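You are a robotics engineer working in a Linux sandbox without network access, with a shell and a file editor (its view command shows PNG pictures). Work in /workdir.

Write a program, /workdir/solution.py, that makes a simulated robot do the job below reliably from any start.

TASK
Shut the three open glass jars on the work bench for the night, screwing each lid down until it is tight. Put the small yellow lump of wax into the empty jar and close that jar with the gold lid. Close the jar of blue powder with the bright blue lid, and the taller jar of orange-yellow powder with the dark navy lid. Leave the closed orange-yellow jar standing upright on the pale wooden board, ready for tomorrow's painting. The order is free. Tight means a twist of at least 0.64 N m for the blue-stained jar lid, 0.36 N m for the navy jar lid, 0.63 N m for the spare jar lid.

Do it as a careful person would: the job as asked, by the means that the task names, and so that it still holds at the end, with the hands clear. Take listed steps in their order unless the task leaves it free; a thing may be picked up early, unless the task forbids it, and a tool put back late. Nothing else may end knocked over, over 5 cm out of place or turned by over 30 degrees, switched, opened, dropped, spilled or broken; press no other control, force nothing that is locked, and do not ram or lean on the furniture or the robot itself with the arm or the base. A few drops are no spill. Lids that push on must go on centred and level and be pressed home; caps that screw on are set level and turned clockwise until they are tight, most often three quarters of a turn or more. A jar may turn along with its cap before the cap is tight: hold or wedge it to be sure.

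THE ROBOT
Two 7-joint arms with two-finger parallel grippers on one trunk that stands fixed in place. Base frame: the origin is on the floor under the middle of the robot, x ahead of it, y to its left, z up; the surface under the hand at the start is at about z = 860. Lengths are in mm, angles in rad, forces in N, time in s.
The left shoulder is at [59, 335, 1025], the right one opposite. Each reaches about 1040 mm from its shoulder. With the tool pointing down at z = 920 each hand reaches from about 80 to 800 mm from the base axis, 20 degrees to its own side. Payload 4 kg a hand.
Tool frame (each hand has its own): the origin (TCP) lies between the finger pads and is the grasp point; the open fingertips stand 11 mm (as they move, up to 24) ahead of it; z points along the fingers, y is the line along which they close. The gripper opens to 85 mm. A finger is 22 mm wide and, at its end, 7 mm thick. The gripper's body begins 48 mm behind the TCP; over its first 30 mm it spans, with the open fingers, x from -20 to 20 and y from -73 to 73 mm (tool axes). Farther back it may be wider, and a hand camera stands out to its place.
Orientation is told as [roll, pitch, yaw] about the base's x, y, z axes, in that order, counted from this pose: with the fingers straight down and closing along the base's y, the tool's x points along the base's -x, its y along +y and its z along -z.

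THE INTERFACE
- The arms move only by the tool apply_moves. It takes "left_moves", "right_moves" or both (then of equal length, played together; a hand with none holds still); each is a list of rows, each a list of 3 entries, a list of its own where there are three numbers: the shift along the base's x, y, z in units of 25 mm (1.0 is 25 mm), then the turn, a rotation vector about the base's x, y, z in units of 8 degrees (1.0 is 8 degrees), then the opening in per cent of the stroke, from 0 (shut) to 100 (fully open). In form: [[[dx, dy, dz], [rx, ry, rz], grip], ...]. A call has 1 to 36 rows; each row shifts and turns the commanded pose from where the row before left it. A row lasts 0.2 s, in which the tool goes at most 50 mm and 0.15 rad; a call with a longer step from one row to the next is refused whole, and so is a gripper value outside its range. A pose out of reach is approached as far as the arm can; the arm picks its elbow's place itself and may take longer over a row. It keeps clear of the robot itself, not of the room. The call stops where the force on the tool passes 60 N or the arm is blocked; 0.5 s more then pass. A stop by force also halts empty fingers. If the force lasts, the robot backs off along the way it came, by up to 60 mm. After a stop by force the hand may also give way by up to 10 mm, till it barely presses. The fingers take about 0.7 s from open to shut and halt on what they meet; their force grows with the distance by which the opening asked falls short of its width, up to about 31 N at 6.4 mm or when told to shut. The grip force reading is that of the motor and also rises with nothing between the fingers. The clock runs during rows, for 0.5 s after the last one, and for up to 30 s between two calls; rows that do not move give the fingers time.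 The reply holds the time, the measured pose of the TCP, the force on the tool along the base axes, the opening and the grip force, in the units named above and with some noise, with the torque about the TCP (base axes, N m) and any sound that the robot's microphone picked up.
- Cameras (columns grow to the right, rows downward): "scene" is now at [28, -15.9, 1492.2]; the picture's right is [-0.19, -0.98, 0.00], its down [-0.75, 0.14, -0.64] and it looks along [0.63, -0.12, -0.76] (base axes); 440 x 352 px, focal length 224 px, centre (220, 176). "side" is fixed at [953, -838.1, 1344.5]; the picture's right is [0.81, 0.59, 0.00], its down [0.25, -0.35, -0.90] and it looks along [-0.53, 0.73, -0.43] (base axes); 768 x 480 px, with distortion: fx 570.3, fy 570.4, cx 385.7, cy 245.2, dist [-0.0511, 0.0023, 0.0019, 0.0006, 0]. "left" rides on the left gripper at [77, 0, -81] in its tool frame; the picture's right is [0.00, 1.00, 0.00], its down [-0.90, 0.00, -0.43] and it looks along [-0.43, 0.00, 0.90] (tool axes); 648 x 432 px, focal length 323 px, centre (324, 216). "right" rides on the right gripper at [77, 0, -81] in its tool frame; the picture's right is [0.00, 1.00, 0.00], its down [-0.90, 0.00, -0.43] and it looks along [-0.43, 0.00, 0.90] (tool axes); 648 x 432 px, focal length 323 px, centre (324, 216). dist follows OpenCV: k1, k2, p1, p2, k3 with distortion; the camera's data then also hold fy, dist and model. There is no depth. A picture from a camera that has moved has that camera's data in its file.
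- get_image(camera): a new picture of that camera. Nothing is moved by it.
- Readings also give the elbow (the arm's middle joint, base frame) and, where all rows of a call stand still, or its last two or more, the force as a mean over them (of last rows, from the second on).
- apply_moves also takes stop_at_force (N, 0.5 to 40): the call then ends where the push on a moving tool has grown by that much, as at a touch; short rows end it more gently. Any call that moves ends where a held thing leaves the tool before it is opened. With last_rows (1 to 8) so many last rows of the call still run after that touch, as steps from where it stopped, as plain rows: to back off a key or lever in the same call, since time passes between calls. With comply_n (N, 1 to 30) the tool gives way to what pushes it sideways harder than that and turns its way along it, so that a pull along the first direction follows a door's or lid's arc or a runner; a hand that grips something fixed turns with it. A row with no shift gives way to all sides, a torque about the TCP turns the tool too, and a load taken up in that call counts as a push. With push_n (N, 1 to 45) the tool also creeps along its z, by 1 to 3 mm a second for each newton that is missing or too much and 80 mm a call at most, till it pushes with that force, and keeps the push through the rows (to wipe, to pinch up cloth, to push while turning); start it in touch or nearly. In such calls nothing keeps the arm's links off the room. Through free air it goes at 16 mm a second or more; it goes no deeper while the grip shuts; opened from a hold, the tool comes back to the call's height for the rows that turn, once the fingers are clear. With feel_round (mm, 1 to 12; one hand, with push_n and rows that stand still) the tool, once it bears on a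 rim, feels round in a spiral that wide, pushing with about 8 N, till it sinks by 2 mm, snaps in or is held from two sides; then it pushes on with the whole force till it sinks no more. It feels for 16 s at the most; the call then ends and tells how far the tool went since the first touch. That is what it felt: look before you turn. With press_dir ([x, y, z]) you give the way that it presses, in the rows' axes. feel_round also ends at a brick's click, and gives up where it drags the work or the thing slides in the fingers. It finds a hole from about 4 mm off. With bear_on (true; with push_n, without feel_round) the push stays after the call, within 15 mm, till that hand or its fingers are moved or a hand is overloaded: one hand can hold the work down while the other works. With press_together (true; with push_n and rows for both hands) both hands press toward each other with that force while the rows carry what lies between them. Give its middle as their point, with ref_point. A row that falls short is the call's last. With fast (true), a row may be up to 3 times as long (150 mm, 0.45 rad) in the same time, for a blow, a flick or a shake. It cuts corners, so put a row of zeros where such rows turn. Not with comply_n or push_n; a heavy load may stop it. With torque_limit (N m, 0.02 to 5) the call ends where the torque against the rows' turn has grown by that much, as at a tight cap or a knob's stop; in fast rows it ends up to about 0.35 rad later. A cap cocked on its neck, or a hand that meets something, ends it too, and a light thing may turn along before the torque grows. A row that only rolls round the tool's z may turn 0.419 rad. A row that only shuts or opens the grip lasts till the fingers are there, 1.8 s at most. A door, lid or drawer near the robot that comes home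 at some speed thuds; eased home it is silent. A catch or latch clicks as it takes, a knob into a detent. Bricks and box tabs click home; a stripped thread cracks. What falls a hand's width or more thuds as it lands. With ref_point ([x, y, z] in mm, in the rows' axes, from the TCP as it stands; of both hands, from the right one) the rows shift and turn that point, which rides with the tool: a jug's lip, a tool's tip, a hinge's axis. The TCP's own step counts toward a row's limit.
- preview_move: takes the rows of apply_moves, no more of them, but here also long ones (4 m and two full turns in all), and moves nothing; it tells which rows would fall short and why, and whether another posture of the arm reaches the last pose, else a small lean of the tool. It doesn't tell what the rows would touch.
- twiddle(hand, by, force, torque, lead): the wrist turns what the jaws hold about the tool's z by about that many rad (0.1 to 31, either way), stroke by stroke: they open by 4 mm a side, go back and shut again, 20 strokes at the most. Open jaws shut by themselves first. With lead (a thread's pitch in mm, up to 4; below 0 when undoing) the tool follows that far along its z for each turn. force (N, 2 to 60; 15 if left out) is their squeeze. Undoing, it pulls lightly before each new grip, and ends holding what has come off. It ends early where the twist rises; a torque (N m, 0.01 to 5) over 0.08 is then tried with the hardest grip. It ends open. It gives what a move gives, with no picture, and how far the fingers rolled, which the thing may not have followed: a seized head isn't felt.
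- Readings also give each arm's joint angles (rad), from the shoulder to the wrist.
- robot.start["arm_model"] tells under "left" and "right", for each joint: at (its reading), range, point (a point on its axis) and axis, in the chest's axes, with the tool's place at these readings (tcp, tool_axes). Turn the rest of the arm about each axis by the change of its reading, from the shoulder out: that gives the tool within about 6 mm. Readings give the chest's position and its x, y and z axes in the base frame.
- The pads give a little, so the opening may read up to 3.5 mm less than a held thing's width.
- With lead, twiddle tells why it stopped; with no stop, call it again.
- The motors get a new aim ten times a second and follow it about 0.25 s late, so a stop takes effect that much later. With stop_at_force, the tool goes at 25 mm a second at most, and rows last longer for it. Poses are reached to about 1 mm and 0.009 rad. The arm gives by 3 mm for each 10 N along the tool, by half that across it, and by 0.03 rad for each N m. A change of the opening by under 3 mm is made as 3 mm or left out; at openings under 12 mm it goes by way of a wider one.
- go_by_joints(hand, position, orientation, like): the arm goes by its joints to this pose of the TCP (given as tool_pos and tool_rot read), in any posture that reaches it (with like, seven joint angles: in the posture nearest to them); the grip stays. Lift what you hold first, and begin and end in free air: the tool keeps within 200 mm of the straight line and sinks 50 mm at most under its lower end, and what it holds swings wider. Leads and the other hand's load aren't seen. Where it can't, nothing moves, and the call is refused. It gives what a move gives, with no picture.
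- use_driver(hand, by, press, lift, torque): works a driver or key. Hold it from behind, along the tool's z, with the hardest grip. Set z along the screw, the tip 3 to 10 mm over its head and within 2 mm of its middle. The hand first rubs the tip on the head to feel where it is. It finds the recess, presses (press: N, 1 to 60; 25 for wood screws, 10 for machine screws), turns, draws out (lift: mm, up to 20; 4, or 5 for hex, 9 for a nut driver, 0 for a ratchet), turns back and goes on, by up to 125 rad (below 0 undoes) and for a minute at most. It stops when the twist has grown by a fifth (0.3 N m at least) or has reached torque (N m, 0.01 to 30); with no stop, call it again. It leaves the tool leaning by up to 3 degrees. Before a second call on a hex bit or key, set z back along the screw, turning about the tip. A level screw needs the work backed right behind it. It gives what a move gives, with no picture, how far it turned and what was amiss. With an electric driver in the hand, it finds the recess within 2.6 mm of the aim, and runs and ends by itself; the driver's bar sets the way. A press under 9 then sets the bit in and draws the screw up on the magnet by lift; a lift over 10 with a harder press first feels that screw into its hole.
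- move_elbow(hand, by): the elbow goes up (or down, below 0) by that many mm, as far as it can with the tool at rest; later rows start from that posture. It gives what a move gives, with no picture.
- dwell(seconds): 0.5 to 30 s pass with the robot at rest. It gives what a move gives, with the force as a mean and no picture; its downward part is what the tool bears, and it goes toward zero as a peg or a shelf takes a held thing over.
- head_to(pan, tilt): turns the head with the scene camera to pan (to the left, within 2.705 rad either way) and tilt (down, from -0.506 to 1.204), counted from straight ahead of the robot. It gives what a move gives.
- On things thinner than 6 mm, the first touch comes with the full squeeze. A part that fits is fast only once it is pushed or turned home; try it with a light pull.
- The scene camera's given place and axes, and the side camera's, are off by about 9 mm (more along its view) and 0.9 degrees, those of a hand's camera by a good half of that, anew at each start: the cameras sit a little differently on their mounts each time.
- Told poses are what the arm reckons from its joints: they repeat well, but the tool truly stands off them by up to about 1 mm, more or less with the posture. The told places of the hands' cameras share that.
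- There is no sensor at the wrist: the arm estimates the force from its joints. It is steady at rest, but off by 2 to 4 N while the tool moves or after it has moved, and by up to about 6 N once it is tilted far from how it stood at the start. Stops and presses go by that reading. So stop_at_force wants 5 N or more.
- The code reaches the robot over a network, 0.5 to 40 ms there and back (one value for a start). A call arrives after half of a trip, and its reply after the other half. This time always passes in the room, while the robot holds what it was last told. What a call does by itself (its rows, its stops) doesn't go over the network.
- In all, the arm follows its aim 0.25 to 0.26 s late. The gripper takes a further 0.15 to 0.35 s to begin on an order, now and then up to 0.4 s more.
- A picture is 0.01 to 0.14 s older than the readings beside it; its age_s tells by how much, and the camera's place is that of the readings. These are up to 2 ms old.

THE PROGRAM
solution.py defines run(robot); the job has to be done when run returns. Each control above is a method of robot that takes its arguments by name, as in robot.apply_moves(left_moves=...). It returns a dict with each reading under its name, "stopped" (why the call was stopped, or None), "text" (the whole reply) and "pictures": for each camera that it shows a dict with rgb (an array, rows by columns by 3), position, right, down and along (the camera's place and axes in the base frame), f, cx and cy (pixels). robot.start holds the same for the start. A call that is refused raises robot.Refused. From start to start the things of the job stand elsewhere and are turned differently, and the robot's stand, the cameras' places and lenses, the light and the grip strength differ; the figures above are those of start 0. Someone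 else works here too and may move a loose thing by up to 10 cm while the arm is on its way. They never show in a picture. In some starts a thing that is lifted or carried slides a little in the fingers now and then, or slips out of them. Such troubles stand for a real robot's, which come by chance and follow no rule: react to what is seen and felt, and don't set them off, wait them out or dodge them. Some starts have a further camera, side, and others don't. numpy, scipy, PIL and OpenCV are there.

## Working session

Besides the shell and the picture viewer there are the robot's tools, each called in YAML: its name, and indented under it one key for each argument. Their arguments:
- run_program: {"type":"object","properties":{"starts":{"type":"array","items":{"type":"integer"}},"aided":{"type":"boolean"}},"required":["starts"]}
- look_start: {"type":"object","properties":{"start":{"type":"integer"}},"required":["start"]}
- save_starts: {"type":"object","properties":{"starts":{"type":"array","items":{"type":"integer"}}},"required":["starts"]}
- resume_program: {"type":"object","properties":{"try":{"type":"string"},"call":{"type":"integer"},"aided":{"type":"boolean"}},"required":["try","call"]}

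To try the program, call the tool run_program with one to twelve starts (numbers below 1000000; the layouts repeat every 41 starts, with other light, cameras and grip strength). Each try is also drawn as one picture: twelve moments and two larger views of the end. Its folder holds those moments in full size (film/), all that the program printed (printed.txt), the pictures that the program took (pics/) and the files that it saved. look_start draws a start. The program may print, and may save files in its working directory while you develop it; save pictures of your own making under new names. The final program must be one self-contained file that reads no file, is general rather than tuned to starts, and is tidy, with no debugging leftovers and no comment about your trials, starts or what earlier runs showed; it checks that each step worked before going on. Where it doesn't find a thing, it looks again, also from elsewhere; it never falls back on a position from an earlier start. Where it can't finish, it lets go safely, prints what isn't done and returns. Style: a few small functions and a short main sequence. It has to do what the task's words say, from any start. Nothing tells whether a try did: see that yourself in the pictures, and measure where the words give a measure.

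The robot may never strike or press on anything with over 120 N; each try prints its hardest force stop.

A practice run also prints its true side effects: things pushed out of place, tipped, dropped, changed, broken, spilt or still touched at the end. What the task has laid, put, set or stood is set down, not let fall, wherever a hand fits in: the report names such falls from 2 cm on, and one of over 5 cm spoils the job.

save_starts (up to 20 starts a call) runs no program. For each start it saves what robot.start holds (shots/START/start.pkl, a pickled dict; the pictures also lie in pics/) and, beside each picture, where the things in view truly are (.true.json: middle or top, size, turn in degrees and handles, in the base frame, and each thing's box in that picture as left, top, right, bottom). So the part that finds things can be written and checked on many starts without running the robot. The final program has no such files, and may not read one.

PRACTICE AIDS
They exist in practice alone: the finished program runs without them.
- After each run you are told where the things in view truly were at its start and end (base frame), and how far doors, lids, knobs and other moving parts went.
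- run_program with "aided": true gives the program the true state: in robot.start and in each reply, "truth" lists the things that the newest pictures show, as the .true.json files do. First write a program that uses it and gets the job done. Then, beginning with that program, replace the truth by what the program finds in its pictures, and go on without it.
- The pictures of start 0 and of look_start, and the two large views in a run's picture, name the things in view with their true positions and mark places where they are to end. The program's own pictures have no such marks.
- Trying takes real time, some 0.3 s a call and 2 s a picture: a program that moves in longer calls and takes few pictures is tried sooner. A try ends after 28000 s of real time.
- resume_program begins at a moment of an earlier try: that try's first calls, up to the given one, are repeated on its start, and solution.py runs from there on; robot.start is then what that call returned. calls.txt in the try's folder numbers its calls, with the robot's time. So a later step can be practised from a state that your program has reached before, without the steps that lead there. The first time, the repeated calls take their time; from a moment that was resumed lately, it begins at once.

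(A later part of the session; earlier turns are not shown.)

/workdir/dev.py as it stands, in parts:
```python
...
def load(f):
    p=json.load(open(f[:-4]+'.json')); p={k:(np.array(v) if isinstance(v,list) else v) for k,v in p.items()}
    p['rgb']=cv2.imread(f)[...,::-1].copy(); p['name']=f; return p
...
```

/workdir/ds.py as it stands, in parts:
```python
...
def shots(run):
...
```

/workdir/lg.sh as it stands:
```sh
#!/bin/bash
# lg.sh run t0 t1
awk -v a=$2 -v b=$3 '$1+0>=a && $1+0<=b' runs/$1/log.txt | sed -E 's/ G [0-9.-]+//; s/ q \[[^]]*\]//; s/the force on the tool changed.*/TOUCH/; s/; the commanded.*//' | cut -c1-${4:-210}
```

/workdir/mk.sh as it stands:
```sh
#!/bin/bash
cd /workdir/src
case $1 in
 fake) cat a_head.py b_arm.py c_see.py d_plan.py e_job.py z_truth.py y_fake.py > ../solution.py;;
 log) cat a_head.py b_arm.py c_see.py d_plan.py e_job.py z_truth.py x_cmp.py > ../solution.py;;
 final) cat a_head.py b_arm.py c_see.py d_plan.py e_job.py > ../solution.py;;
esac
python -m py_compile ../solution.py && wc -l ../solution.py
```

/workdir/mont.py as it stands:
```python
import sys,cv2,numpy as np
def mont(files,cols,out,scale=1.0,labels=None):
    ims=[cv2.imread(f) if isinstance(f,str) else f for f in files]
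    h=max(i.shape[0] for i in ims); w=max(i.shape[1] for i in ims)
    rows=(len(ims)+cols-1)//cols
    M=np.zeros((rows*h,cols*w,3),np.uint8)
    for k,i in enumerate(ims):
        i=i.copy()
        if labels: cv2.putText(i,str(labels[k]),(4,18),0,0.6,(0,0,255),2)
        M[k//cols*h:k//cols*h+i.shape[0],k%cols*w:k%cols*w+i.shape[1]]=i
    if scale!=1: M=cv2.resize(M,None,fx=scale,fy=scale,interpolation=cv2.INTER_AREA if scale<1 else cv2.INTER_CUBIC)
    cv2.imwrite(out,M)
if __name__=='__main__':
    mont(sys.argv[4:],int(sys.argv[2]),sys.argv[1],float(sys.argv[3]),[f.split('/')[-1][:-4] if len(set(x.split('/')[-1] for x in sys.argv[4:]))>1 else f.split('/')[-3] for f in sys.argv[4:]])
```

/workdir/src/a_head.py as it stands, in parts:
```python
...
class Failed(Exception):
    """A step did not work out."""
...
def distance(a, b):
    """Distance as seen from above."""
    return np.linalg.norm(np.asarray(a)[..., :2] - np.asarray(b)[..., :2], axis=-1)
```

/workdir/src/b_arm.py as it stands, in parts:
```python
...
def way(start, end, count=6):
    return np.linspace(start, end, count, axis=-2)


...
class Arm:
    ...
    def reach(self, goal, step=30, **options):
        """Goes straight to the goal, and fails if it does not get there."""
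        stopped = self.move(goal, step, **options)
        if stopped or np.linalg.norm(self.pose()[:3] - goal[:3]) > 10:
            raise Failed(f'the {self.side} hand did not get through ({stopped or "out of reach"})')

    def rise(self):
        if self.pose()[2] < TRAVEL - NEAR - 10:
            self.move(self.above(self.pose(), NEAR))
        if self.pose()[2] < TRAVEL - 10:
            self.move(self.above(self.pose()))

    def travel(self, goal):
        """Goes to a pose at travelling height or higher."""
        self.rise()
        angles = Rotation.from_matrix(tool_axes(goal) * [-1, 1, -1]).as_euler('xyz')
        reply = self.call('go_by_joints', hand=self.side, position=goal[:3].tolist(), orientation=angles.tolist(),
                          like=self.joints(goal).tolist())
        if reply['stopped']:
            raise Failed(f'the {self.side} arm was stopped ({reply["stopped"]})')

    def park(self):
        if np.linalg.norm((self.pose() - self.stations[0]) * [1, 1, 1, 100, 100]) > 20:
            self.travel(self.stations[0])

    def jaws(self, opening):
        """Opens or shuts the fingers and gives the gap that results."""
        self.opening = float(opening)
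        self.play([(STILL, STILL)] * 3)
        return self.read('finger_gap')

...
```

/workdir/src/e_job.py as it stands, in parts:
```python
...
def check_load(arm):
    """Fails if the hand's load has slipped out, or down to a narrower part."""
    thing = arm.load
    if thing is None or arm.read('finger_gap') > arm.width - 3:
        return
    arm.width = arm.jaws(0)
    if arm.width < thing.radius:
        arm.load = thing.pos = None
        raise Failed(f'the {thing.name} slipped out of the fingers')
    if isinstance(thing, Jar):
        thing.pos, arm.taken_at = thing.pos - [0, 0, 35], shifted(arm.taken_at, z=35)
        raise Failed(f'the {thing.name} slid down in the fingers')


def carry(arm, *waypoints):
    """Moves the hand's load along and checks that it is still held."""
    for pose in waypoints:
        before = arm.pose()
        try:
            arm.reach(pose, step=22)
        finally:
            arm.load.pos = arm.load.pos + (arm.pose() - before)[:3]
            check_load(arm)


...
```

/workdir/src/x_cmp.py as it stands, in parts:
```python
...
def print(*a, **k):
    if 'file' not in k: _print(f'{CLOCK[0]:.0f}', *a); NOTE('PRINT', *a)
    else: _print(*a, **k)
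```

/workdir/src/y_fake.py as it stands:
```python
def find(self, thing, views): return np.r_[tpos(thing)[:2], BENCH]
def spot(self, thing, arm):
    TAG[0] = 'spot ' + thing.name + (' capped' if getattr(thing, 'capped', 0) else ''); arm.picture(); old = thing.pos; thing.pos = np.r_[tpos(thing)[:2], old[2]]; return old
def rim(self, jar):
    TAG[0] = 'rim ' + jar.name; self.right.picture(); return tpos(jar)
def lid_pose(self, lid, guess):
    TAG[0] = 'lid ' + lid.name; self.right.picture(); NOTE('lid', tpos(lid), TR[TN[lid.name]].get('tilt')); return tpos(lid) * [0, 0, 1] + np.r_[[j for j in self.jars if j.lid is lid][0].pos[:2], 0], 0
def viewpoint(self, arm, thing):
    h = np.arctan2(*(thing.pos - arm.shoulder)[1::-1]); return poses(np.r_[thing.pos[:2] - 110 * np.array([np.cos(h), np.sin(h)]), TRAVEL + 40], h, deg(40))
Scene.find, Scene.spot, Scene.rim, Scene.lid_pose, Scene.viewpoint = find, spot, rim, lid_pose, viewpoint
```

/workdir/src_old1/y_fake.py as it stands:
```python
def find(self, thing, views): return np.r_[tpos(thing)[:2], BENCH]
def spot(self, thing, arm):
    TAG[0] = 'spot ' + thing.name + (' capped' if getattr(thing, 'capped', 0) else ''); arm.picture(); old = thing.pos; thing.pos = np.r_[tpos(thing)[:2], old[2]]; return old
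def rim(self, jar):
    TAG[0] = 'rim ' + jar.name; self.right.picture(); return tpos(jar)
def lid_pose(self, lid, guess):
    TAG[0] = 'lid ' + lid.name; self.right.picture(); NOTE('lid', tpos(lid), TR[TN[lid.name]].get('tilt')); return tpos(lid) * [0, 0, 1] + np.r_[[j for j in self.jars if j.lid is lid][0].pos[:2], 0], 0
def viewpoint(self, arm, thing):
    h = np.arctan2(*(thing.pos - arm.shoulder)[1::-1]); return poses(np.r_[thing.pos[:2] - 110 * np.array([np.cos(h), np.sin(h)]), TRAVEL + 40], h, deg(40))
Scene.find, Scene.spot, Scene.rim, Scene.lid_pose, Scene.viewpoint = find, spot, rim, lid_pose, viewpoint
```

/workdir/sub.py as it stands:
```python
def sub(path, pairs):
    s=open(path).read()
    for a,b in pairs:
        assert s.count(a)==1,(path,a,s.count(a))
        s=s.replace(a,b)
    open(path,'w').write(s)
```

resume_program:
  try: "030_start36"
  call: 47

```text
start 36: the program ran to its end; ended at 226 s after 10 calls; force stops 0; side effects: none; picture: runs/032_start36/film.png
truly, at the start (base frame, mm): wax lump middle [211.0, 20.0, 865.0], turned -22.0 degrees; spare jar middle [220.0, 133.0, 903.0], turned 173.0 degrees; blue pigment jar middle [870.0, 162.0, 903.0], turned -132.0 degrees; ochre pigment jar middle [462.0, 191.0, 918.0], turned 131.0 degrees; birch painting panel middle [520.0, -278.0, 869.0], turned -126.0 degrees; blue-stained jar lid middle [380.0, 350.0, 865.0], turned -90.0 degrees; spare jar lid middle [280.0, 300.0, 865.0], turned -90.0 degrees; navy jar lid middle [340.0, 50.0, 865.0], turned -90.0 degrees; pigment spoon middle [500.0, 425.0, 867.0], turned 5.0 degrees; white tissue middle [497.0, -74.0, 861.0], its own corners [[468.0, 0.0, 861.0], [427.0, -112.0, 860.0], [525.0, -148.0, 860.0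], [566.0, -36.0, 862.0]], 100% lying open; lilac tissue middle [499.0, -53.0, 860.0], its own corners [[477.0, 24.0, 860.0], [426.0, -85.0, 860.0], [521.0, -129.0, 860.0], [572.0, -21.0, 860.0]], 100% lying open; pencil middle [521.0, 8.0, 863.0], turned 157.0 degrees; granite grinding slab middle [515.0, 585.0, 870.0], turned -87.0 degrees; right hot plate heat dial middle [699.0, 475.0, 903.0], turned to 210.0 degrees (shut 210.0, open 0.0)
truly, at the end (base frame, mm): wax lump middle [211.0, 20.0, 865.0], turned -22.0 degrees; spare jar middle [220.0, 133.0, 903.0], turned 173.0 degrees; blue pigment jar middle [870.0, 162.0, 903.0], turned -132.0 degrees; ochre pigment jar middle [540.0, 207.0, 918.0], turned 131.0 degrees; birch painting panel middle [520.0, -278.0, 869.0], turned -126.0 degrees; batch stamp middle [380.0, -520.0, 899.0], turned -90.0 degrees; blue-stained jar lid middle [380.0, 350.0, 865.0], turned -90.0 degrees; spare jar lid middle [280.0, 300.0, 865.0], turned -90.0 degrees; pigment spoon middle [500.0, 425.0, 867.0], turned 5.0 degrees; sponge middle [530.0, -520.0, 876.0]; granite grinding slab middle [515.0, 585.0, 870.0], turned -87.0 degrees; recipe card middle [230.0, -580.0, 860.0], its own corners [[188.0, -519.0, 860.0], [196.0, -646.0, 860.0], [272.0, -641.0, 860.0], [263.0, -514.0, 860.0]], 100% lying open; right hot plate heat dial middle [699.0, 475.0, 903.0], turned to 210.0 degrees (shut 210.0, open 0.0)
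truly, parts that move: right hot plate heat dial turns from 210 (shut) to 0 (open) degrees: 210 at the start, 210 to 210 on the way, 210 at the end; timer dial turns from 0 (shut) to 355 (open) degrees: 0 at the start, 0 to 0 on the way, 0 at the end
[ 3.70100000e+02 -3.99500000e+02  1.20040000e+03  1.70521531e-01
  4.83001468e-01] [-0.456 -0.286  0.038  1.71  -0.29   1.335  0.677] [-0.5  -0.29 -0.    1.71 -0.3   1.34  0.68]
ok [ 529.22  128.08 1070.      1.44    1.34] 7.6 [ 0.33   0.613 -0.037  1.772  1.377 -1.051 -0.752] [ 0.36  0.62  0.    1.77  1.36 -1.07 -0.76]
ok [ 3.7e+02 -4.0e+02  1.2e+03  1.7e-01  4.9e-01] 8.4 [-0.475 -0.286  0.03   1.712 -0.297  1.337  0.695] [-0.51 -0.29 -0.    1.72 -0.31  1.33  0.69]
ok [ 529.22  128.08 1070.      1.44    1.34] 12.2 [ 0.323  0.618 -0.042  1.766  1.384 -1.058 -0.756] [ 0.36  0.62  0.    1.77  1.36 -1.07 -0.76]
ok [ 3.7e+02 -4.0e+02  1.2e+03  1.7e-01  4.9e-01] 7.6 [-0.464 -0.29   0.037  1.716 -0.295  1.332  0.693] [-0.51 -0.29 -0.    1.72 -0.31  1.33  0.69]
ok [ 518.62  130.19 1070.      1.31    1.34] 7.6 [ 0.382  0.55  -0.049  1.918  1.148 -0.958 -0.606] [ 0.42  0.55  0.    1.91  1.15 -0.97 -0.63]
ok [ 3.7e+02 -4.0e+02  1.2e+03  1.7e-01  4.9e-01] 8.7 [-0.463 -0.293  0.038  1.721 -0.295  1.326  0.689] [-0.51 -0.29 -0.    1.72 -0.31  1.33  0.69]
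ok [ 540.    127.38 1070.      1.57    1.34] 9.9 [ 0.297  0.695 -0.024  1.604  1.541 -1.175 -0.866] [ 0.32  0.7   0.    1.6   1.53 -1.18 -0.88]
ok [ 3.7e+02 -4.0e+02  1.2e+03  1.7e-01  4.9e-01] 8.0 [-0.443 -0.29   0.054  1.717 -0.291  1.328  0.684] [-0.51 -0.29 -0.    1.72 -0.31  1.33  0.69]
ok [ 508.38  133.67 1070.      1.18    1.34] 7.3 [ 0.517  0.494  0.016  2.033  0.887 -0.906 -0.478] [ 0.51  0.49  0.    2.03  0.88 -0.89 -0.48]
ok [ 3.7e+02 -4.0e+02  1.2e+03  1.7e-01  4.9e-01] 7.8 [-0.468 -0.291  0.035  1.719 -0.297  1.328  0.693] [-0.51 -0.29 -0.    1.72 -0.31  1.33  0.69]
```

```bash
cd /workdir && cat sub.py | head -20 && ./lg.sh 022_start10 550 566 | head -30 && python - <<'E'
from sub import sub
sub('src/b_arm.py',[('''    def travel(self, goal):
        """Goes to a pose at travelling height or higher."""
        self.rise()
        angles =''','''    def swing(self, goal):
        angles ='''),
('''            raise Failed(f'the {self.side} arm was stopped ({reply["stopped"]})')
''','''            raise Failed(f'the {self.side} arm was stopped ({reply["stopped"]})')

    def travel(self, goal):
        """Goes to a pose at travelling height or higher, in two legs if the arm finds no way in one."""
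        self.rise()
        try:
            self.swing(goal)
        except self.robot.Refused:
            self.swing((self.pose() + goal) / 2)
            self.swing(goal)
''')])
sub('src/e_job.py',[('arm.width - 3:','arm.width - 2:'),
('''    """Moves the hand's load along and checks that it is still held."""
    for pose in waypoints:
        before = arm.pose()
        try:
            arm.reach(pose, step=22)
        finally:
            arm.load.pos = arm.load.pos + (arm.pose() - before)[:3]
            check_load(arm)
''','''    """Moves the hand's load along and checks the hold; on a jar often, as one that slid down drags things along."""
    stride = 40 if isinstance(arm.load, Jar) else np.inf
    for goal in waypoints:
        for pose in way(arm.pose(), goal, int(distance(arm.pose(), goal) / stride) + 2)[1:]:
            before = arm.pose()
            try:
                arm.reach(pose, step=22)
            finally:
                arm.load.pos = arm.load.pos + (arm.pose() - before)[:3]
                check_load(arm)
''')])
E
grep -n "travel\|def go\|go_by" src/z_truth.py src/x_cmp.py; ./mk.sh log; awk 'length>120' src/[a-e]_*.py
```

```text
def sub(path, pairs):
    s=open(path).read()
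    for a,b in pairs:
        assert s.count(a)==1,(path,a,s.count(a))
        s=s.replace(a,b)
    open(path,'w').write(s)
 550.6 l apply 3 [622.4, 155.4, 985.7] [-20.0, 30.0] gap 85.3 F [0.8, -0.7, 1.8] 
 550.6   LOC spot empty jar capped | empty jar [639.0, 148.7, 860.0] fit 0.96 err [-0.0, -1.3, 0.0]
 554.2 l apply 15 [635.3, 148.9, 915.2] [-20.0, 30.0] gap 85.3 F [0.7, 2.1, 0.6] 
 554.2   LOC spot empty jar capped | empty jar [638.9, 148.5, 860.0] fit 0.94 err [-0.1, -1.5, 0.0]
 556.4 l apply 3 [635.4, 149.3, 915.7] [-20.0, 30.0] gap 66.7 F [1.7, 1.6, 1.9] 
 557.5 l apply 2 [634.8, 148.4, 941.7] [-20.0, 30.0] gap 64.0 F [0.5, -1.8, -0.6] 
 558.9 l apply 2 [655.7, 137.4, 942.0] [-20.0, 30.0] gap 64.0 F [-2.9, 2.4, 4.4] 
 558.9    ~ wax lump [634.0, 137.0, 870.0] -> [655.0, 126.0, 870.0] -91.0 0
 558.9    ~ spare jar [638.0, 147.0, 903.0] -> [659.0, 137.0, 903.0] -27.0 0
 558.9    ~ spare jar lid [638.0, 148.0, 943.0] -> [659.0, 136.0, 943.0] -177.0 0
 560.8 l apply 7 [768.8, 63.7, 941.9] [-20.0, 30.0] gap 64.0 F [-3.3, 2.3, 4.9] 
 560.8    ~ wax lump [655.0, 126.0, 870.0] -> [768.0, 53.0, 870.0] -91.0 0
 560.8    ~ spare jar [659.0, 137.0, 903.0] -> [772.0, 63.0, 903.0] -26.0 0
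 560.8    ~ spare jar lid [659.0, 136.0, 943.0] -> [772.0, 63.0, 944.0] -177.0 0
 561.5 l apply 1 [770.1, 63.1, 941.9] [-20.0, 31.0] gap 64.0 F [-3.2, 1.3, 8.9] 
 562.7 l apply 23 [770.2, 63.2, 941.9] [-20.0, 30.0] gap 64.0 F [1.1, 1.3, 1.3] stopped in row 3 (left hand): TOUCH
 564.2 l apply 3 [770.0, 62.5, 941.2] [-20.0, 30.0] gap 85.3 F [1.0, -0.3, 2.0] 
 565.4 l apply 3 [756.3, 67.6, 1011.3] [-20.0, 30.0] gap 85.3 F [1.7, -0.5, -0.7] 
1068 ../solution.py
```

```bash
cd /workdir && python - <<'E'
from sub import sub
sub('src/e_job.py',[('arm.width - 2:','arm.width - 1.6:')])
E
./mk.sh log
```

```text
1068 ../solution.py
```

run_program:
  starts: [36,39,40,34,19,10]
  aided: true

```text
start 36: the program ran to its end; ended at 762 s after 396 calls; force stops 0; side effects: none; picture: runs/033_start36/film.png
truly, at the start (base frame, mm): wax lump middle [211.0, 20.0, 865.0], turned -22.0 degrees; spare jar middle [220.0, 133.0, 903.0], turned 173.0 degrees; blue pigment jar middle [870.0, 162.0, 903.0], turned -132.0 degrees; ochre pigment jar middle [462.0, 191.0, 918.0], turned 131.0 degrees; birch painting panel middle [520.0, -278.0, 869.0], turned -126.0 degrees; blue-stained jar lid middle [380.0, 350.0, 865.0], turned -90.0 degrees; spare jar lid middle [280.0, 300.0, 865.0], turned -90.0 degrees; navy jar lid middle [340.0, 50.0, 865.0], turned -90.0 degrees; pigment spoon middle [500.0, 425.0, 867.0], turned 5.0 degrees; white tissue middle [497.0, -74.0, 861.0], its own corners [[468.0, 0.0, 861.0], [427.0, -112.0, 860.0], [525.0, -148.0, 860.0], [566.0, -36.0, 862.0]], 100% lying open; lilac tissue middle [499.0, -53.0, 860.0], its own corners [[477.0, 24.0, 860.0], [426.0, -85.0, 860.0], [521.0, -129.0, 860.0], [572.0, -21.0, 860.0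]], 100% lying open; pencil middle [521.0, 8.0, 863.0], turned 157.0 degrees; granite grinding slab middle [515.0, 585.0, 870.0], turned -87.0 degrees; right hot plate heat dial middle [699.0, 475.0, 903.0], turned to 210.0 degrees (shut 210.0, open 0.0)
truly, at the end (base frame, mm): wax lump middle [213.0, 128.0, 869.0], turned -53.0 degrees; spare jar middle [220.0, 134.0, 903.0], turned 170.0 degrees; blue pigment jar middle [870.0, 164.0, 903.0], turned -135.0 degrees; ochre pigment jar middle [525.0, -278.0, 936.0], turned 132.0 degrees; birch painting panel middle [520.0, -278.0, 869.0], turned -126.0 degrees; navy jar lid middle [525.0, -278.0, 991.0], turned -178.0 degrees; batch stamp middle [380.0, -520.0, 899.0], turned -90.0 degrees; pigment spoon middle [500.0, 425.0, 867.0], turned 5.0 degrees; sponge middle [530.0, -520.0, 876.0]; spare jar lid middle [220.0, 134.0, 943.0], turned -171.0 degrees; granite grinding slab middle [515.0, 585.0, 870.0], turned -87.0 degrees; recipe card middle [230.0, -580.0, 860.0], its own corners [[188.0, -519.0, 860.0], [196.0, -646.0, 860.0], [272.0, -641.0, 860.0], [263.0, -514.0, 860.0]], 100% lying open; right hot plate heat dial middle [699.0, 475.0, 903.0], turned to 210.0 degrees (shut 210.0, open 0.0)
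truly, parts that move: right hot plate heat dial turns from 210 (shut) to 0 (open) degrees: 210 at the start, 210 to 210 on the way, 210 at the end; timer dial turns from 0 (shut) to 355 (open) degrees: 0 at the start, 0 to 0 on the way, 0 at the end
212 The navy lid is tight: 0.92 N m felt, 0.36 N m wanted.
279 While trying to put the wax into the empty jar: the empty jar is not to be seen.
546 The gold lid is tight: 1.23 N m felt, 0.63 N m wanted.
706 The bright blue lid is tight: 1.17 N m felt, 0.64 N m wanted.

start 39: the program ran to its end; ended at 605 s after 353 calls; force stops 0; side effects: none; picture: runs/033_start39/film.png
truly, at the start (base frame, mm): wax lump middle [406.0, -156.0, 865.0], turned 10.0 degrees; spare jar middle [397.0, -22.0, 903.0], turned -46.0 degrees; blue pigment jar middle [729.0, 245.0, 903.0], turned -83.0 degrees; ochre pigment jar middle [626.0, 123.0, 918.0], turned 139.0 degrees; birch painting panel middle [689.0, -425.0, 869.0], turned -12.0 degrees; spare jar lid middle [430.0, 250.0, 865.0], turned -90.0 degrees; navy jar lid middle [490.0, 0.0, 865.0], turned -90.0 degrees; blue-stained jar lid middle [530.0, 300.0, 865.0], turned -90.0 degrees; white tissue middle [647.0, -124.0, 861.0], its own corners [[618.0, -50.0, 861.0], [577.0, -162.0, 860.0], [675.0, -198.0, 860.0], [716.0, -86.0, 862.0]], 100% lying open; lilac tissue middle [649.0, -103.0, 860.0], its own corners [[627.0, -26.0, 860.0], [576.0, -134.0, 860.0], [671.0, -179.0, 860.0], [722.0, -71.0, 860.0]], 100% lying open; pigment spoon middle [650.0, 375.0, 867.0], turned 5.0 degrees; pencil middle [671.0, -42.0, 863.0], turned 157.0 degrees
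truly, at the end (base frame, mm): wax lump middle [402.0, -36.0, 870.0], turned 41.0 degrees; spare jar middle [399.0, -22.0, 903.0], turned -57.0 degrees; blue pigment jar middle [730.0, 245.0, 903.0], turned -91.0 degrees; ochre pigment jar middle [696.0, -430.0, 936.0], turned 140.0 degrees; birch painting panel middle [689.0, -425.0, 869.0], turned -12.0 degrees; navy jar lid middle [696.0, -430.0, 991.0], turned -155.0 degrees; batch stamp middle [530.0, -570.0, 899.0], turned -90.0 degrees; recipe card middle [380.0, -630.0, 860.0], its own corners [[338.0, -569.0, 860.0], [347.0, -696.0, 860.0], [422.0, -691.0, 860.0], [413.0, -564.0, 860.0]], 100% lying open; weighing dish middle [450.0, 690.0, 875.0], turned -90.0 degrees
truly, parts that move: right hot plate heat dial turns from 210 (shut) to 0 (open) degrees: 210 at the start, 210 to 210 on the way, 210 at the end
188 The navy lid is tight: 0.83 N m felt, 0.36 N m wanted.
411 The gold lid is tight: 0.94 N m felt, 0.63 N m wanted.
559 The bright blue lid is tight: 1.18 N m felt, 0.64 N m wanted.

start 40: the program ran to its end; ended at 711 s after 367 calls; force stops 0; side effects: none; picture: runs/033_start40/film.png
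truly, at the start (base frame, mm): wax lump middle [377.0, 5.0, 865.0], turned -100.0 degrees; spare jar middle [755.0, 75.0, 903.0], turned 16.0 degrees; blue pigment jar middle [615.0, 110.0, 903.0], turned -122.0 degrees; ochre pigment jar middle [905.0, -193.0, 918.0], turned 111.0 degrees; birch painting panel middle [496.0, -320.0, 869.0], turned 58.0 degrees; navy jar lid middle [540.0, 0.0, 865.0], turned -90.0 degrees; spare jar lid middle [480.0, 250.0, 865.0], turned -90.0 degrees; white tissue middle [697.0, -124.0, 861.0], its own corners [[668.0, -50.0, 861.0], [627.0, -162.0, 860.0], [725.0, -198.0, 860.0], [766.0, -86.0, 862.0]], 100% lying open; lilac tissue middle [699.0, -103.0, 860.0], its own corners [[677.0, -26.0, 860.0], [626.0, -135.0, 860.0], [721.0, -179.0, 860.0], [772.0, -71.0, 860.0]], 100% lying open; blue-stained jar lid middle [580.0, 300.0, 865.0], turned -90.0 degrees; pencil middle [721.0, -42.0, 863.0], turned 157.0 degrees
truly, at the end (base frame, mm): wax lump middle [749.0, 68.0, 870.0], turned -103.0 degrees; spare jar middle [756.0, 72.0, 903.0], turned 21.0 degrees; blue pigment jar middle [615.0, 109.0, 903.0], turned -123.0 degrees; ochre pigment jar middle [493.0, -322.0, 936.0], turned 112.0 degrees; birch painting panel middle [496.0, -320.0, 869.0], turned 58.0 degrees; navy jar lid middle [493.0, -322.0, 991.0], turned -178.0 degrees; batch stamp middle [580.0, -570.0, 899.0], turned -90.0 degrees; recipe card middle [430.0, -630.0, 860.0], its own corners [[388.0, -569.0, 860.0], [396.0, -696.0, 860.0], [472.0, -691.0, 860.0], [463.0, -564.0, 860.0]], 100% lying open
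truly, parts that move: right hot plate heat dial turns from 210 (shut) to 0 (open) degrees: 210 at the start, 210 to 210 on the way, 210 at the end
219 The navy lid is tight: 1.09 N m felt, 0.36 N m wanted.
296 While trying to put the wax into the empty jar: the empty jar slid down in the fingers.
556 The gold lid is tight: 1.36 N m felt, 0.63 N m wanted.
688 The bright blue lid is tight: 1.02 N m felt, 0.64 N m wanted.

start 34: the program ran to its end; ended at 889 s after 485 calls; force stops 0; side effects: none; picture: runs/033_start34/film.png
truly, at the start (base frame, mm): wax lump middle [505.0, -13.0, 865.0], turned 58.0 degrees; spare jar middle [276.0, 7.0, 903.0], turned 51.0 degrees; blue pigment jar middle [653.0, 166.0, 903.0], turned 30.0 degrees; ochre pigment jar middle [521.0, -188.0, 918.0], turned 88.0 degrees; birch painting panel middle [691.0, -458.0, 869.0], turned 78.0 degrees; navy jar lid middle [440.0, -50.0, 865.0], turned -90.0 degrees; white tissue middle [597.0, -174.0, 861.0], its own corners [[568.0, -100.0, 861.0], [527.0, -212.0, 860.0], [625.0, -248.0, 860.0], [666.0, -136.0, 862.0]], 100% lying open; lilac tissue middle [599.0, -153.0, 860.0], its own corners [[577.0, -76.0, 860.0], [526.0, -185.0, 860.0], [621.0, -229.0, 860.0], [672.0, -121.0, 860.0]], 100% lying open; spare jar lid middle [380.0, 200.0, 865.0], turned -90.0 degrees; pencil middle [621.0, -92.0, 863.0], turned 157.0 degrees; blue-stained jar lid middle [480.0, 250.0, 865.0], turned -90.0 degrees; tin of yellow wax middle [811.0, -92.0, 918.0], turned -90.0 degrees
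truly, at the end (base frame, mm): wax lump middle [348.0, 31.0, 870.0], turned 31.0 degrees; spare jar middle [356.0, 32.0, 903.0], turned 40.0 degrees; blue pigment jar middle [652.0, 166.0, 903.0], turned 11.0 degrees; ochre pigment jar middle [692.0, -463.0, 936.0], turned 85.0 degrees; birch painting panel middle [691.0, -458.0, 869.0], turned 78.0 degrees; navy jar lid middle [692.0, -463.0, 991.0], turned 176.0 degrees; batch stamp middle [480.0, -620.0, 899.0], turned -90.0 degrees; granite grinding slab middle [615.0, 485.0, 870.0], turned -87.0 degrees; pigment spoon middle [600.0, 325.0, 867.0], turned 5.0 degrees; recipe card middle [330.0, -680.0, 860.0], its own corners [[288.0, -619.0, 860.0], [296.0, -746.0, 860.0], [372.0, -741.0, 860.0], [363.0, -614.0, 860.0]], 100% lying open; blue-stained jar lid middle [652.0, 166.0, 943.0], turned 159.0 degrees; spare jar lid middle [356.0, 32.0, 943.0], turned 169.0 degrees
truly, parts that move: left hot plate heat dial turns from 210 (shut) to 0 (open) degrees: 210 at the start, 210 to 210 on the way, 210 at the end; right hot plate heat dial turns from 210 (shut) to 0 (open) degrees: 210 at the start, 210 to 210 on the way, 210 at the end; timer dial turns from 0 (shut) to 355 (open) degrees: 0 at the start, 0 to 0 on the way, 0 at the end
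226 The navy lid is tight: 0.67 N m felt, 0.36 N m wanted.
288 While trying to put the wax into the empty jar: the empty jar has been moved.
416 While trying to put the wax into the empty jar: the empty jar slid down in the fingers.
740 The gold lid is tight: 0.98 N m felt, 0.63 N m wanted.
869 The bright blue lid is tight: 1.03 N m felt, 0.64 N m wanted.

start 19: the program ran to its end; ended at 546 s after 307 calls; force stops 0; side effects: none; picture: runs/033_start19/film.png
truly, at the start (base frame, mm): wax lump middle [323.0, -188.0, 865.0], turned -85.0 degrees; spare jar middle [351.0, 1.0, 903.0], turned 150.0 degrees; blue pigment jar middle [691.0, 268.0, 903.0], turned -85.0 degrees; ochre pigment jar middle [630.0, 172.0, 918.0], turned 53.0 degrees; birch painting panel middle [617.0, -306.0, 869.0], turned -37.0 degrees; spare jar lid middle [430.0, 250.0, 865.0], turned -90.0 degrees; blue-stained jar lid middle [530.0, 300.0, 865.0], turned -90.0 degrees; navy jar lid middle [490.0, 0.0, 865.0], turned -90.0 degrees; white tissue middle [647.0, -124.0, 861.0], its own corners [[618.0, -50.0, 861.0], [577.0, -162.0, 860.0], [675.0, -198.0, 860.0], [716.0, -86.0, 862.0]], 100% lying open; lilac tissue middle [649.0, -103.0, 860.0], its own corners [[627.0, -26.0, 860.0], [576.0, -135.0, 860.0], [671.0, -179.0, 860.0], [722.0, -71.0, 860.0]], 100% lying open; pencil middle [671.0, -42.0, 863.0], turned 157.0 degrees; pigment spoon middle [650.0, 375.0, 867.0], turned 5.0 degrees
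truly, at the end (base frame, mm): wax lump middle [350.0, -2.0, 870.0], turned -56.0 degrees; spare jar middle [350.0, 0.0, 903.0], turned 155.0 degrees; blue pigment jar middle [691.0, 265.0, 903.0], turned -99.0 degrees; ochre pigment jar middle [621.0, -310.0, 936.0], turned 53.0 degrees; birch painting panel middle [617.0, -306.0, 869.0], turned -37.0 degrees; navy jar lid middle [621.0, -310.0, 991.0], turned 180.0 degrees; batch stamp middle [530.0, -570.0, 899.0], turned -90.0 degrees; recipe card middle [380.0, -630.0, 860.0], its own corners [[338.0, -569.0, 860.0], [346.0, -696.0, 860.0], [422.0, -691.0, 860.0], [413.0, -564.0, 860.0]], 100% lying open; blue-stained jar lid middle [691.0, 265.0, 943.0], turned 158.0 degrees; weighing dish middle [450.0, 690.0, 875.0], turned -90.0 degrees
truly, parts that move: right hot plate heat dial turns from 210 (shut) to 0 (open) degrees: 210 at the start, 210 to 210 on the way, 210 at the end
182 The navy lid is tight: 0.87 N m felt, 0.36 N m wanted.
402 The gold lid is tight: 1.22 N m felt, 0.63 N m wanted.
525 The bright blue lid is tight: 1.17 N m felt, 0.64 N m wanted.

start 10: the program ran to its end; ended at 906 s after 491 calls; force stops 0; side effects: none; picture: runs/033_start10/film.png
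truly, at the start (base frame, mm): wax lump middle [511.0, -174.0, 865.0], turned -82.0 degrees; spare jar middle [771.0, 64.0, 903.0], turned -27.0 degrees; blue pigment jar middle [775.0, 231.0, 903.0], turned 25.0 degrees; ochre pigment jar middle [894.0, -158.0, 918.0], turned 176.0 degrees; birch painting panel middle [611.0, -333.0, 869.0], turned -1.0 degrees; spare jar lid middle [480.0, 250.0, 865.0], turned -90.0 degrees; navy jar lid middle [540.0, 0.0, 865.0], turned -90.0 degrees; blue-stained jar lid middle [580.0, 300.0, 865.0], turned -90.0 degrees
truly, at the end (base frame, mm): wax lump middle [770.0, 61.0, 870.0], turned -91.0 degrees; spare jar middle [772.0, 62.0, 903.0], turned -38.0 degrees; blue pigment jar middle [776.0, 230.0, 903.0], turned 7.0 degrees; ochre pigment jar middle [618.0, -334.0, 936.0], turned -175.0 degrees; birch painting panel middle [611.0, -333.0, 869.0], turned -1.0 degrees; navy jar lid middle [618.0, -334.0, 991.0], turned -179.0 degrees; batch stamp middle [580.0, -570.0, 899.0], turned -90.0 degrees; recipe card middle [430.0, -630.0, 860.0], its own corners [[388.0, -569.0, 860.0], [396.0, -696.0, 860.0], [472.0, -691.0, 860.0], [463.0, -564.0, 860.0]], 100% lying open
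truly, parts that move: right hot plate heat dial turns from 210 (shut) to 0 (open) degrees: 210 at the start, 210 to 210 on the way, 210 at the end
127 While trying to close the orange-yellow jar: the orange-yellow jar slid down in the fingers.
354 The navy lid is tight: 0.85 N m felt, 0.36 N m wanted.
584 The gold lid is tight: 1.17 N m felt, 0.63 N m wanted.
733 The bright blue lid is tight: 1.12 N m felt, 0.64 N m wanted.
762 While trying to put the blue jar back: the blue jar slid down in the fingers.
```

```bash
cd /workdir && ./lg.sh 033_start36 255 282 170 | tail -22; for r in 033_start40 033_start34 033_start10; do echo == $r; grep -n "slid down" -B6 -A14 runs/$r/log.txt | sed -E 's/ G [0-9.-]+//; s/ q \[[^]]*\]//; s/the force on the tool changed.*/TOUCH/' | grep -v "lid \[\|wax lump" | cut -c1-150 | head -18; done
```

```text
 258.7    ~ navy jar lid [531.0, -238.0, 1016.0] -> [524.0, -277.0, 1015.0] -178.0 1
 260.2 l apply 1 [522.0, -272.8, 984.0] [-60.0, 30.0] gap 66.9 F [0.1, 0.6, -0.1] 
 260.2    ~ ochre pigment jar [524.0, -277.0, 959.0] -> [524.0, -278.0, 955.0] 132.0 0
 260.2    ~ navy jar lid [524.0, -277.0, 1015.0] -> [524.0, -278.0, 1011.0] -178.0 0
 262.7 l apply 26 [522.6, -272.9, 964.6] [-60.0, 30.0] gap 66.9 F [1.2, 0.2, 0.3] stopped in row 10 (left hand): TOUCH
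 262.7    ~ ochre pigment jar [524.0, -278.0, 955.0] -> [525.0, -278.0, 936.0] 132.0 0
 262.7    ~ navy jar lid [524.0, -278.0, 1011.0] -> [525.0, -278.0, 991.0] -178.0 0
 264.2 l apply 3 [522.6, -273.0, 964.5] [-60.0, 30.0] gap 85.1 F [0.6, 0.2, 1.5] 
 265.4 l apply 3 [515.1, -258.9, 1034.3] [-60.0, 30.0] gap 85.1 F [0.5, -0.6, 1.1] 
 266.3 l apply 2 [511.1, -252.8, 1070.4] [-60.0, 30.0] gap 85.1 F [0.9, -0.7, 0.7] 
 266.3   LOC spot orange-yellow jar capped | orange-yellow jar [527.0, -275.0, 878.0] fit 0.9 err [2.0, 3.0, 0.0]
 270.7 l go_by 0 [369.4, 400.5, 1199.7] [-10.0, 28.0] gap 85.1 F [-0.3, 1.9, 2.0] 
 274.0 r go_by 0 [491.2, -274.4, 1127.5] [-0.0, 25.0] gap 85.1 F [-0.5, 0.1, 0.6] 
 274.0   LOC spot board | board [524.1, -274.4, 860.0] fit 0.46 err [4.1, 3.6, 0.0]
 274.0   LOC spot orange-yellow jar capped | orange-yellow jar [525.0, -278.0, 878.0] fit 0.9 err [-0.0, -0.0, 0.0]
 277.6 r go_by 0 [846.9, -467.6, 1069.3] [-30.0, 42.0] gap 85.1 F [0.5, 3.3, 1.3] 
 277.6   LOC spot empty jar | empty jar [899.8, -491.8, 860.0] fit 0.54 err [679.8, -624.8, 0.0]
 279.0 r apply 4 [878.1, -479.2, 983.8] [-30.0, 42.0] gap 85.1 F [-0.5, 2.2, 1.2] 
 279.0   LOC spot empty jar | empty jar [851.3, -614.1, 860.0] fit 0.42 err [631.3, -747.1, 0.0]
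 279.0 PRINT While trying to put the wax into the empty jar: the empty jar is not to be seen.
 281.1 r apply 3 [859.5, -468.5, 1054.2] [-30.0, 42.0] gap 85.1 F [-0.1, 2.1, 0.5] 
 281.8 r apply 1 [855.8, -466.4, 1069.2] [-30.0, 42.0] gap 84.8 F [-1.3, 1.9, -0.9] 
== 033_start40
222- 285.7 l apply 3 [743.1, 81.9, 988.6] [-30.0, 15.0] gap 85.3 F [-0.1, -0.9, 0.5] 
223- 285.7   LOC spot empty jar | empty jar [751.9, 76.5, 860.0] fit 0.84 err [-3.1, 1.5, 0.0]
224- 289.4 l apply 15 [751.2, 77.6, 919.6] [-30.0, 15.0] gap 85.3 F [-0.7, -0.9, -0.6] 
225- 291.7 l apply 3 [751.1, 77.4, 920.1] [-30.0, 15.0] gap 66.4 F [-0.8, -0.2, -0.3] 
226- 294.5 l apply 2 [750.8, 77.2, 948.4] [-30.0, 15.0] gap 54.4 F [-0.9, -0.8, 1.1] stopped in row 2 (left hand): the held thing left the tool; the c
227- 295.7 l apply 3 [750.9, 77.2, 948.5] [-30.0, 15.0] gap 54.4 F [-0.8, -0.7, 0.7] 
228: 295.7 PRINT While trying to put the wax into the empty jar: the empty jar slid down in the fingers.
229- 296.9 l apply 12 [750.5, 76.9, 948.5] [-30.0, 15.0] gap 54.4 F [-0.1, -0.5, 0.1] stopped in row 4 (left hand): TOUCH
230- 298.7 l apply 3 [750.5, 76.9, 948.5] [-30.0, 15.0] gap 84.8 F [0.0, -1.0, -0.1] 
231- 299.8 l apply 3 [739.2, 82.4, 1018.3] [-30.0, 15.0] gap 84.8 F [-0.9, -1.2, -0.2] 
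232- 300.8 l apply 2 [715.1, 91.7, 1069.7] [-30.0, 15.0] gap 84.8 F [-0.2, -1.2, -0.7] 
233- 304.6 l go_by 0 [369.7, 399.8, 1199.8] [-10.0, 28.0] gap 84.8 F [-0.3, -0.9, 1.1] 
234- 306.8 l go_by 0 [370.2, 399.6, 1199.8] [7.0, 28.0] gap 84.8 F [0.1, -1.9, 0.1] 
235- 309.7 l go_by 0 [540.0, 379.8, 1170.2] [12.0, 50.0] gap 84.8 F [-0.1, 0.3, -0.8] 
236- 316.5 l go_by 0 [660.0, 300.6, 1150.1] [-58.0, 55.0] gap 84.8 F [-1.6, -2.5, -0.1] 
237- 324.1 l go_by 0 [740.3, 120.3, 1140.4] [7.0, 40.0] gap 84.8 F [0.4, -1.4, -0.3] 
238- 327.6 l go_by 0 [580.1, 90.1, 1159.6] [52.0, 45.0] gap 84.8 F [1.3, -0.8, -0.4] 
239- 337.1 l go_by 0 [429.8, 120.1, 1170.2] [-68.0, 45.0] gap 84.8 F [-1.8, -0.1, 0.5] 
== 033_start34
285- 412.9    ~ spare jar [396.0, 51.0, 928.0] -> [425.0, 63.0, 928.0] 51.0 0
286- 413.8 l apply 2 [451.9, 77.7, 946.4] [-90.0, -0.0] gap 66.9 F [-1.3, 1.7, -3.2] 
287- 413.8    ~ spare jar [425.0, 63.0, 928.0] -> [452.0, 77.0, 928.0] 52.0 0
288- 415.4 l apply 2 [480.5, 89.3, 948.0] [-90.0, 0.0] gap 55.5 F [-1.5, 1.6, 0.0] stopped in row 2 (left hand): the held thing left the tool; the com
289- 415.4    ~ spare jar [452.0, 77.0, 928.0] -> [480.0, 83.0, 903.0] 53.0 0
290- 416.5 l apply 3 [480.4, 89.3, 948.0] [-90.0, 0.0] gap 55.5 F [-1.3, 1.5, -0.5] 
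291: 416.5 PRINT While trying to put the wax into the empty jar: the empty jar slid down in the fingers.
292- 418.2 l apply 2 [480.4, 89.3, 972.0] [-90.0, 0.0] gap 55.5 F [-0.1, 0.0, -2.4] 
293- 418.2    ~ spare jar [480.0, 83.0, 903.0] -> [480.0, 83.0, 927.0] 53.0 0
294- 419.1 l apply 2 [452.5, 77.1, 975.6] [-90.0, 0.0] gap 55.5 F [-0.6, 2.5, -3.6] 
295- 419.1    ~ spare jar [480.0, 83.0, 927.0] -> [452.0, 71.0, 931.0] 53.0 0
296- 420.0 l apply 2 [424.6, 63.2, 976.2] [-90.0, 0.0] gap 55.5 F [0.7, 2.3, -2.7] 
297- 420.0    ~ spare jar [452.0, 71.0, 931.0] -> [425.0, 57.0, 931.0] 53.0 0
298- 420.9 l apply 2 [396.1, 51.2, 979.4] [-90.0, 0.0] gap 55.5 F [0.3, 1.7, -2.2] 
299- 420.9    ~ spare jar [425.0, 57.0, 931.0] -> [396.0, 45.0, 934.0] 53.0 0
300- 421.8 l apply 2 [368.3, 37.6, 981.4] [-90.0, -0.0] gap 55.5 F [-0.1, 2.0, -2.7] 
301- 421.8    ~ spare jar [396.0, 45.0, 934.0] -> [368.0, 32.0, 936.0] 53.0 1
302- 422.6 l apply 1 [356.8, 32.3, 982.1] [-90.0, -0.0] gap 55.5 F [0.3, 0.9, -2.5] 
== 033_start10
31- 122.5 r apply 3 [891.7, -159.5, 942.8] [30.0, 42.0] gap 66.7 F [3.0, 2.6, -2.4] 
32- 124.3 r apply 3 [890.7, -159.5, 988.1] [30.0, 42.0] gap 66.7 F [0.8, 0.0, -5.2] 
33- 124.3    ~ ochre pigment jar [894.0, -158.0, 918.0] -> [893.0, -158.0, 963.0] 177.0 0
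34- 125.8 r apply 2 [862.1, -133.4, 990.6] [30.0, 42.0] gap 56.4 F [2.1, 0.0, 2.4] stopped in row 2 (right hand): the held thing left the tool; the co
35- 125.8    ~ ochre pigment jar [893.0, -158.0, 963.0] -> [868.0, -133.0, 920.0] -175.0 3
36- 127.0 r apply 3 [862.3, -133.5, 990.6] [30.0, 42.0] gap 56.4 F [2.5, 0.6, 0.1] 
37: 127.0 PRINT While trying to close the orange-yellow jar: the orange-yellow jar slid down in the fingers.
38- 128.7 r apply 2 [862.1, -133.3, 1025.1] [30.0, 42.0] gap 56.4 F [2.1, 1.1, -4.8] 
39- 128.7    ~ ochre pigment jar [868.0, -133.0, 920.0] -> [868.0, -133.0, 954.0] -175.0 3
40- 129.6 r apply 1 [854.2, -152.7, 1025.3] [30.0, 42.0] gap 55.9 F [3.4, 0.3, -4.0] 
41- 129.6    ~ ochre pigment jar [868.0, -133.0, 954.0] -> [858.0, -150.0, 949.0] -176.0 1
42- 130.6 r apply 1 [845.4, -172.5, 1025.0] [30.0, 42.0] gap 55.9 F [1.3, 1.4, -5.0] 
43- 130.6    ~ ochre pigment jar [858.0, -150.0, 949.0] -> [849.0, -171.0, 949.0] -176.0 1
44- 131.6 r apply 2 [868.9, -165.8, 1025.5] [30.0, 42.0] gap 55.9 F [1.2, 1.2, -6.7] 
45- 131.6    ~ ochre pigment jar [849.0, -171.0, 949.0] -> [873.0, -164.0, 950.0] -176.0 1
46- 132.5 r apply 2 [891.9, -160.0, 1024.5] [30.0, 42.0] gap 55.9 F [0.1, 0.4, -7.2] 
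47- 132.5    ~ ochre pigment jar [873.0, -164.0, 950.0] -> [895.0, -158.0, 949.0] -175.0 1
48- 133.6 r apply 2 [891.5, -159.1, 998.9] [30.0, 42.0] gap 55.9 F [1.5, 1.0, -4.8] 
```

```bash
cd /workdir && grep -h "LOC" runs/033_start36/log.txt | head -12 | cut -c1-150; cat src/x_cmp.py; ls runs/033_start36 | head; python - <<'E'
from ds import *
L=shots('runs/033_start36')
print([(i,s['tag'],s['side']) for i,s in enumerate(L)][:45])
sel=[s for s in L if s['tag']!='survey' and 'empty' in str(s['tag'])][:2]
mont([s['file'] for s in L[:14]]+[s['file'] for s in sel],4,'v/a.png',0.62,list(range(16)))
E
```

```text
 111.2   LOC survey | board [525.0, -276.5, 860.0] fit 0.68 err [5.0, 1.5, 0.0]
 111.2   LOC survey | orange-yellow jar [463.1, 192.1, 860.0] fit 0.76 err [1.1, 1.1, 0.0]
 111.2   LOC survey | blue jar [871.4, 163.3, 860.0] fit 0.68 err [1.4, 1.3, 0.0]
 111.2   LOC survey | empty jar [890.6, -492.5, 860.0] fit 0.39 err [670.6, -625.5, 0.0]
 111.2   LOC survey | navy lid [341.5, 51.0, 860.0] fit 0.88 err [1.5, 1.0, 0.0]
 111.2   LOC survey | bright blue lid [379.8, 351.9, 860.0] fit 0.69 err [-0.2, 1.9, 0.0]
 111.2   LOC survey | gold lid [280.3, 301.5, 860.0] fit 0.87 err [0.3, 1.5, 0.0]
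 111.2   LOC survey | wax [213.4, 19.7, 860.0] fit 0.62 err [2.4, -0.3, 0.0]
 121.1   LOC spot orange-yellow jar | orange-yellow jar [463.5, 195.8, 860.0] fit 1.15 err [1.5, 4.8, 0.0]
 122.1   LOC spot orange-yellow jar | orange-yellow jar [463.2, 195.6, 860.0] fit 1.06 err [1.2, 4.6, 0.0]
 139.9   LOC spot orange-yellow jar | orange-yellow jar [562.8, 209.9, 860.0] fit 1.18 err [1.8, 4.9, 0.0]
 152.1   LOC spot orange-yellow jar | orange-yellow jar [561.4, 205.8, 860.0] fit 1.05 err [0.4, 0.8, 0.0]


_spot, _rim, _lid, _find, _survey, _locate, _outline, _twist = Scene.spot, Scene.rim, Scene.see_lid, Scene.find, Scene.survey, locate, lid_outline, twist
def err(thing, pos):
    return (pos - tpos(thing)).round(1).tolist() if TN[thing.name] in TR else ''
def locate(thing, views, *a):
    p, f = _locate(thing, views, *a); NOTE('  LOC', TAG[0], '|', thing.name, p.round(1).tolist(), 'fit', round(f, 2), 'err', err(thing, p)); return p, f
def lid_outline(lid, view, guess):
    p, l, a = _outline(lid, view, guess); j = [j for j in SC[0].jars if j.lid is lid][0]
    NOTE('  LID', lid.name, 'vs seat', (p - j.pos - [0, 0, j.height - LID_SEAT]).round(1).tolist(), 'lean', np.degrees(l).round(1).tolist(), 'agree', round(a, 2), 'err', err(lid, p), REL(j)); return p, l, a
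def twist(scene):
    t = _twist(scene); NOTE('  TW', round(t, 2), REL(scene.right.load)); return t
SC = []
def survey(self): TAG[0] = 'survey'; SC[:] = [self]; _survey(self)
def spot(self, thing, arm, *k): TAG[0] = 'spot ' + thing.name + (' capped' if getattr(thing, 'capped', 0) else ''); return _spot(self, thing, arm, *k)
def rim(self, jar): TAG[0] = 'rim ' + jar.name; return _rim(self, jar)
def lid_pose(self, lid, guess): TAG[0] = 'lid ' + lid.name; return _lid(self, lid, guess)
Scene.survey, Scene.spot, Scene.rim, Scene.see_lid = survey, spot, rim, lid_pose
_print = print
def print(*a, **k):
    if 'file' not in k: _print(f'{CLOCK[0]:.0f}', *a); NOTE('PRINT', *a)
    else: _print(*a, **k)
calls.txt
film
film.png
log.txt
pics
printed.txt
shots.pkl
solution.py
[(0, 'survey', 'left'), (1, 'survey', 'left'), (2, 'survey', 'left'), (3, 'survey', 'left'), (4, 'survey', 'left'), (5, 'survey', 'left'), (6, 'survey', 'left'), (7, 'survey', 'right'), (8, 'survey', 'right'), (9, 'survey', 'right'), (10, 'survey', 'right'), (11, 'survey', 'right'), (12, 'survey', 'right'), (13, 'survey', 'right'), (14, 'spot orange-yellow jar', 'left'), (15, 'spot orange-yellow jar', 'left'), (16, 'spot orange-yellow jar', 'left'), (17, 'spot orange-yellow jar', 'right'), (18, 'spot orange-yellow jar', 'right'), (19, 'rim orange-yellow jar', 'right'), (20, 'spot navy lid', 'left'), (21, 'spot navy lid', 'left'), (22, 'lid navy lid', 'right'), (23, 'lid navy lid', 'right'), (24, 'lid navy lid', 'right'), (25, 'lid navy lid', 'right'), (26, 'spot orange-yellow jar capped', 'right'), (27, 'spot board', 'right'), (28, 'spot orange-yellow jar capped', 'left'), (29, 'spot orange-yellow jar capped', 'left'), (30, 'spot orange-yellow jar capped', 'left'), (31, 'spot board', 'right'), (32, 'spot orange-yellow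 jar capped', 'right'), (33, 'spot empty jar', 'right'), (34, 'spot empty jar', 'right'), (35, 'survey', 'left'), (36, 'survey', 'left'), (37, 'survey', 'left'), (38, 'survey', 'left'), (39, 'survey', 'left'), (40, 'survey', 'left'), (41, 'survey', 'left'), (42, 'survey', 'right'), (43, 'survey', 'right'), (44, 'survey', 'right')]
```

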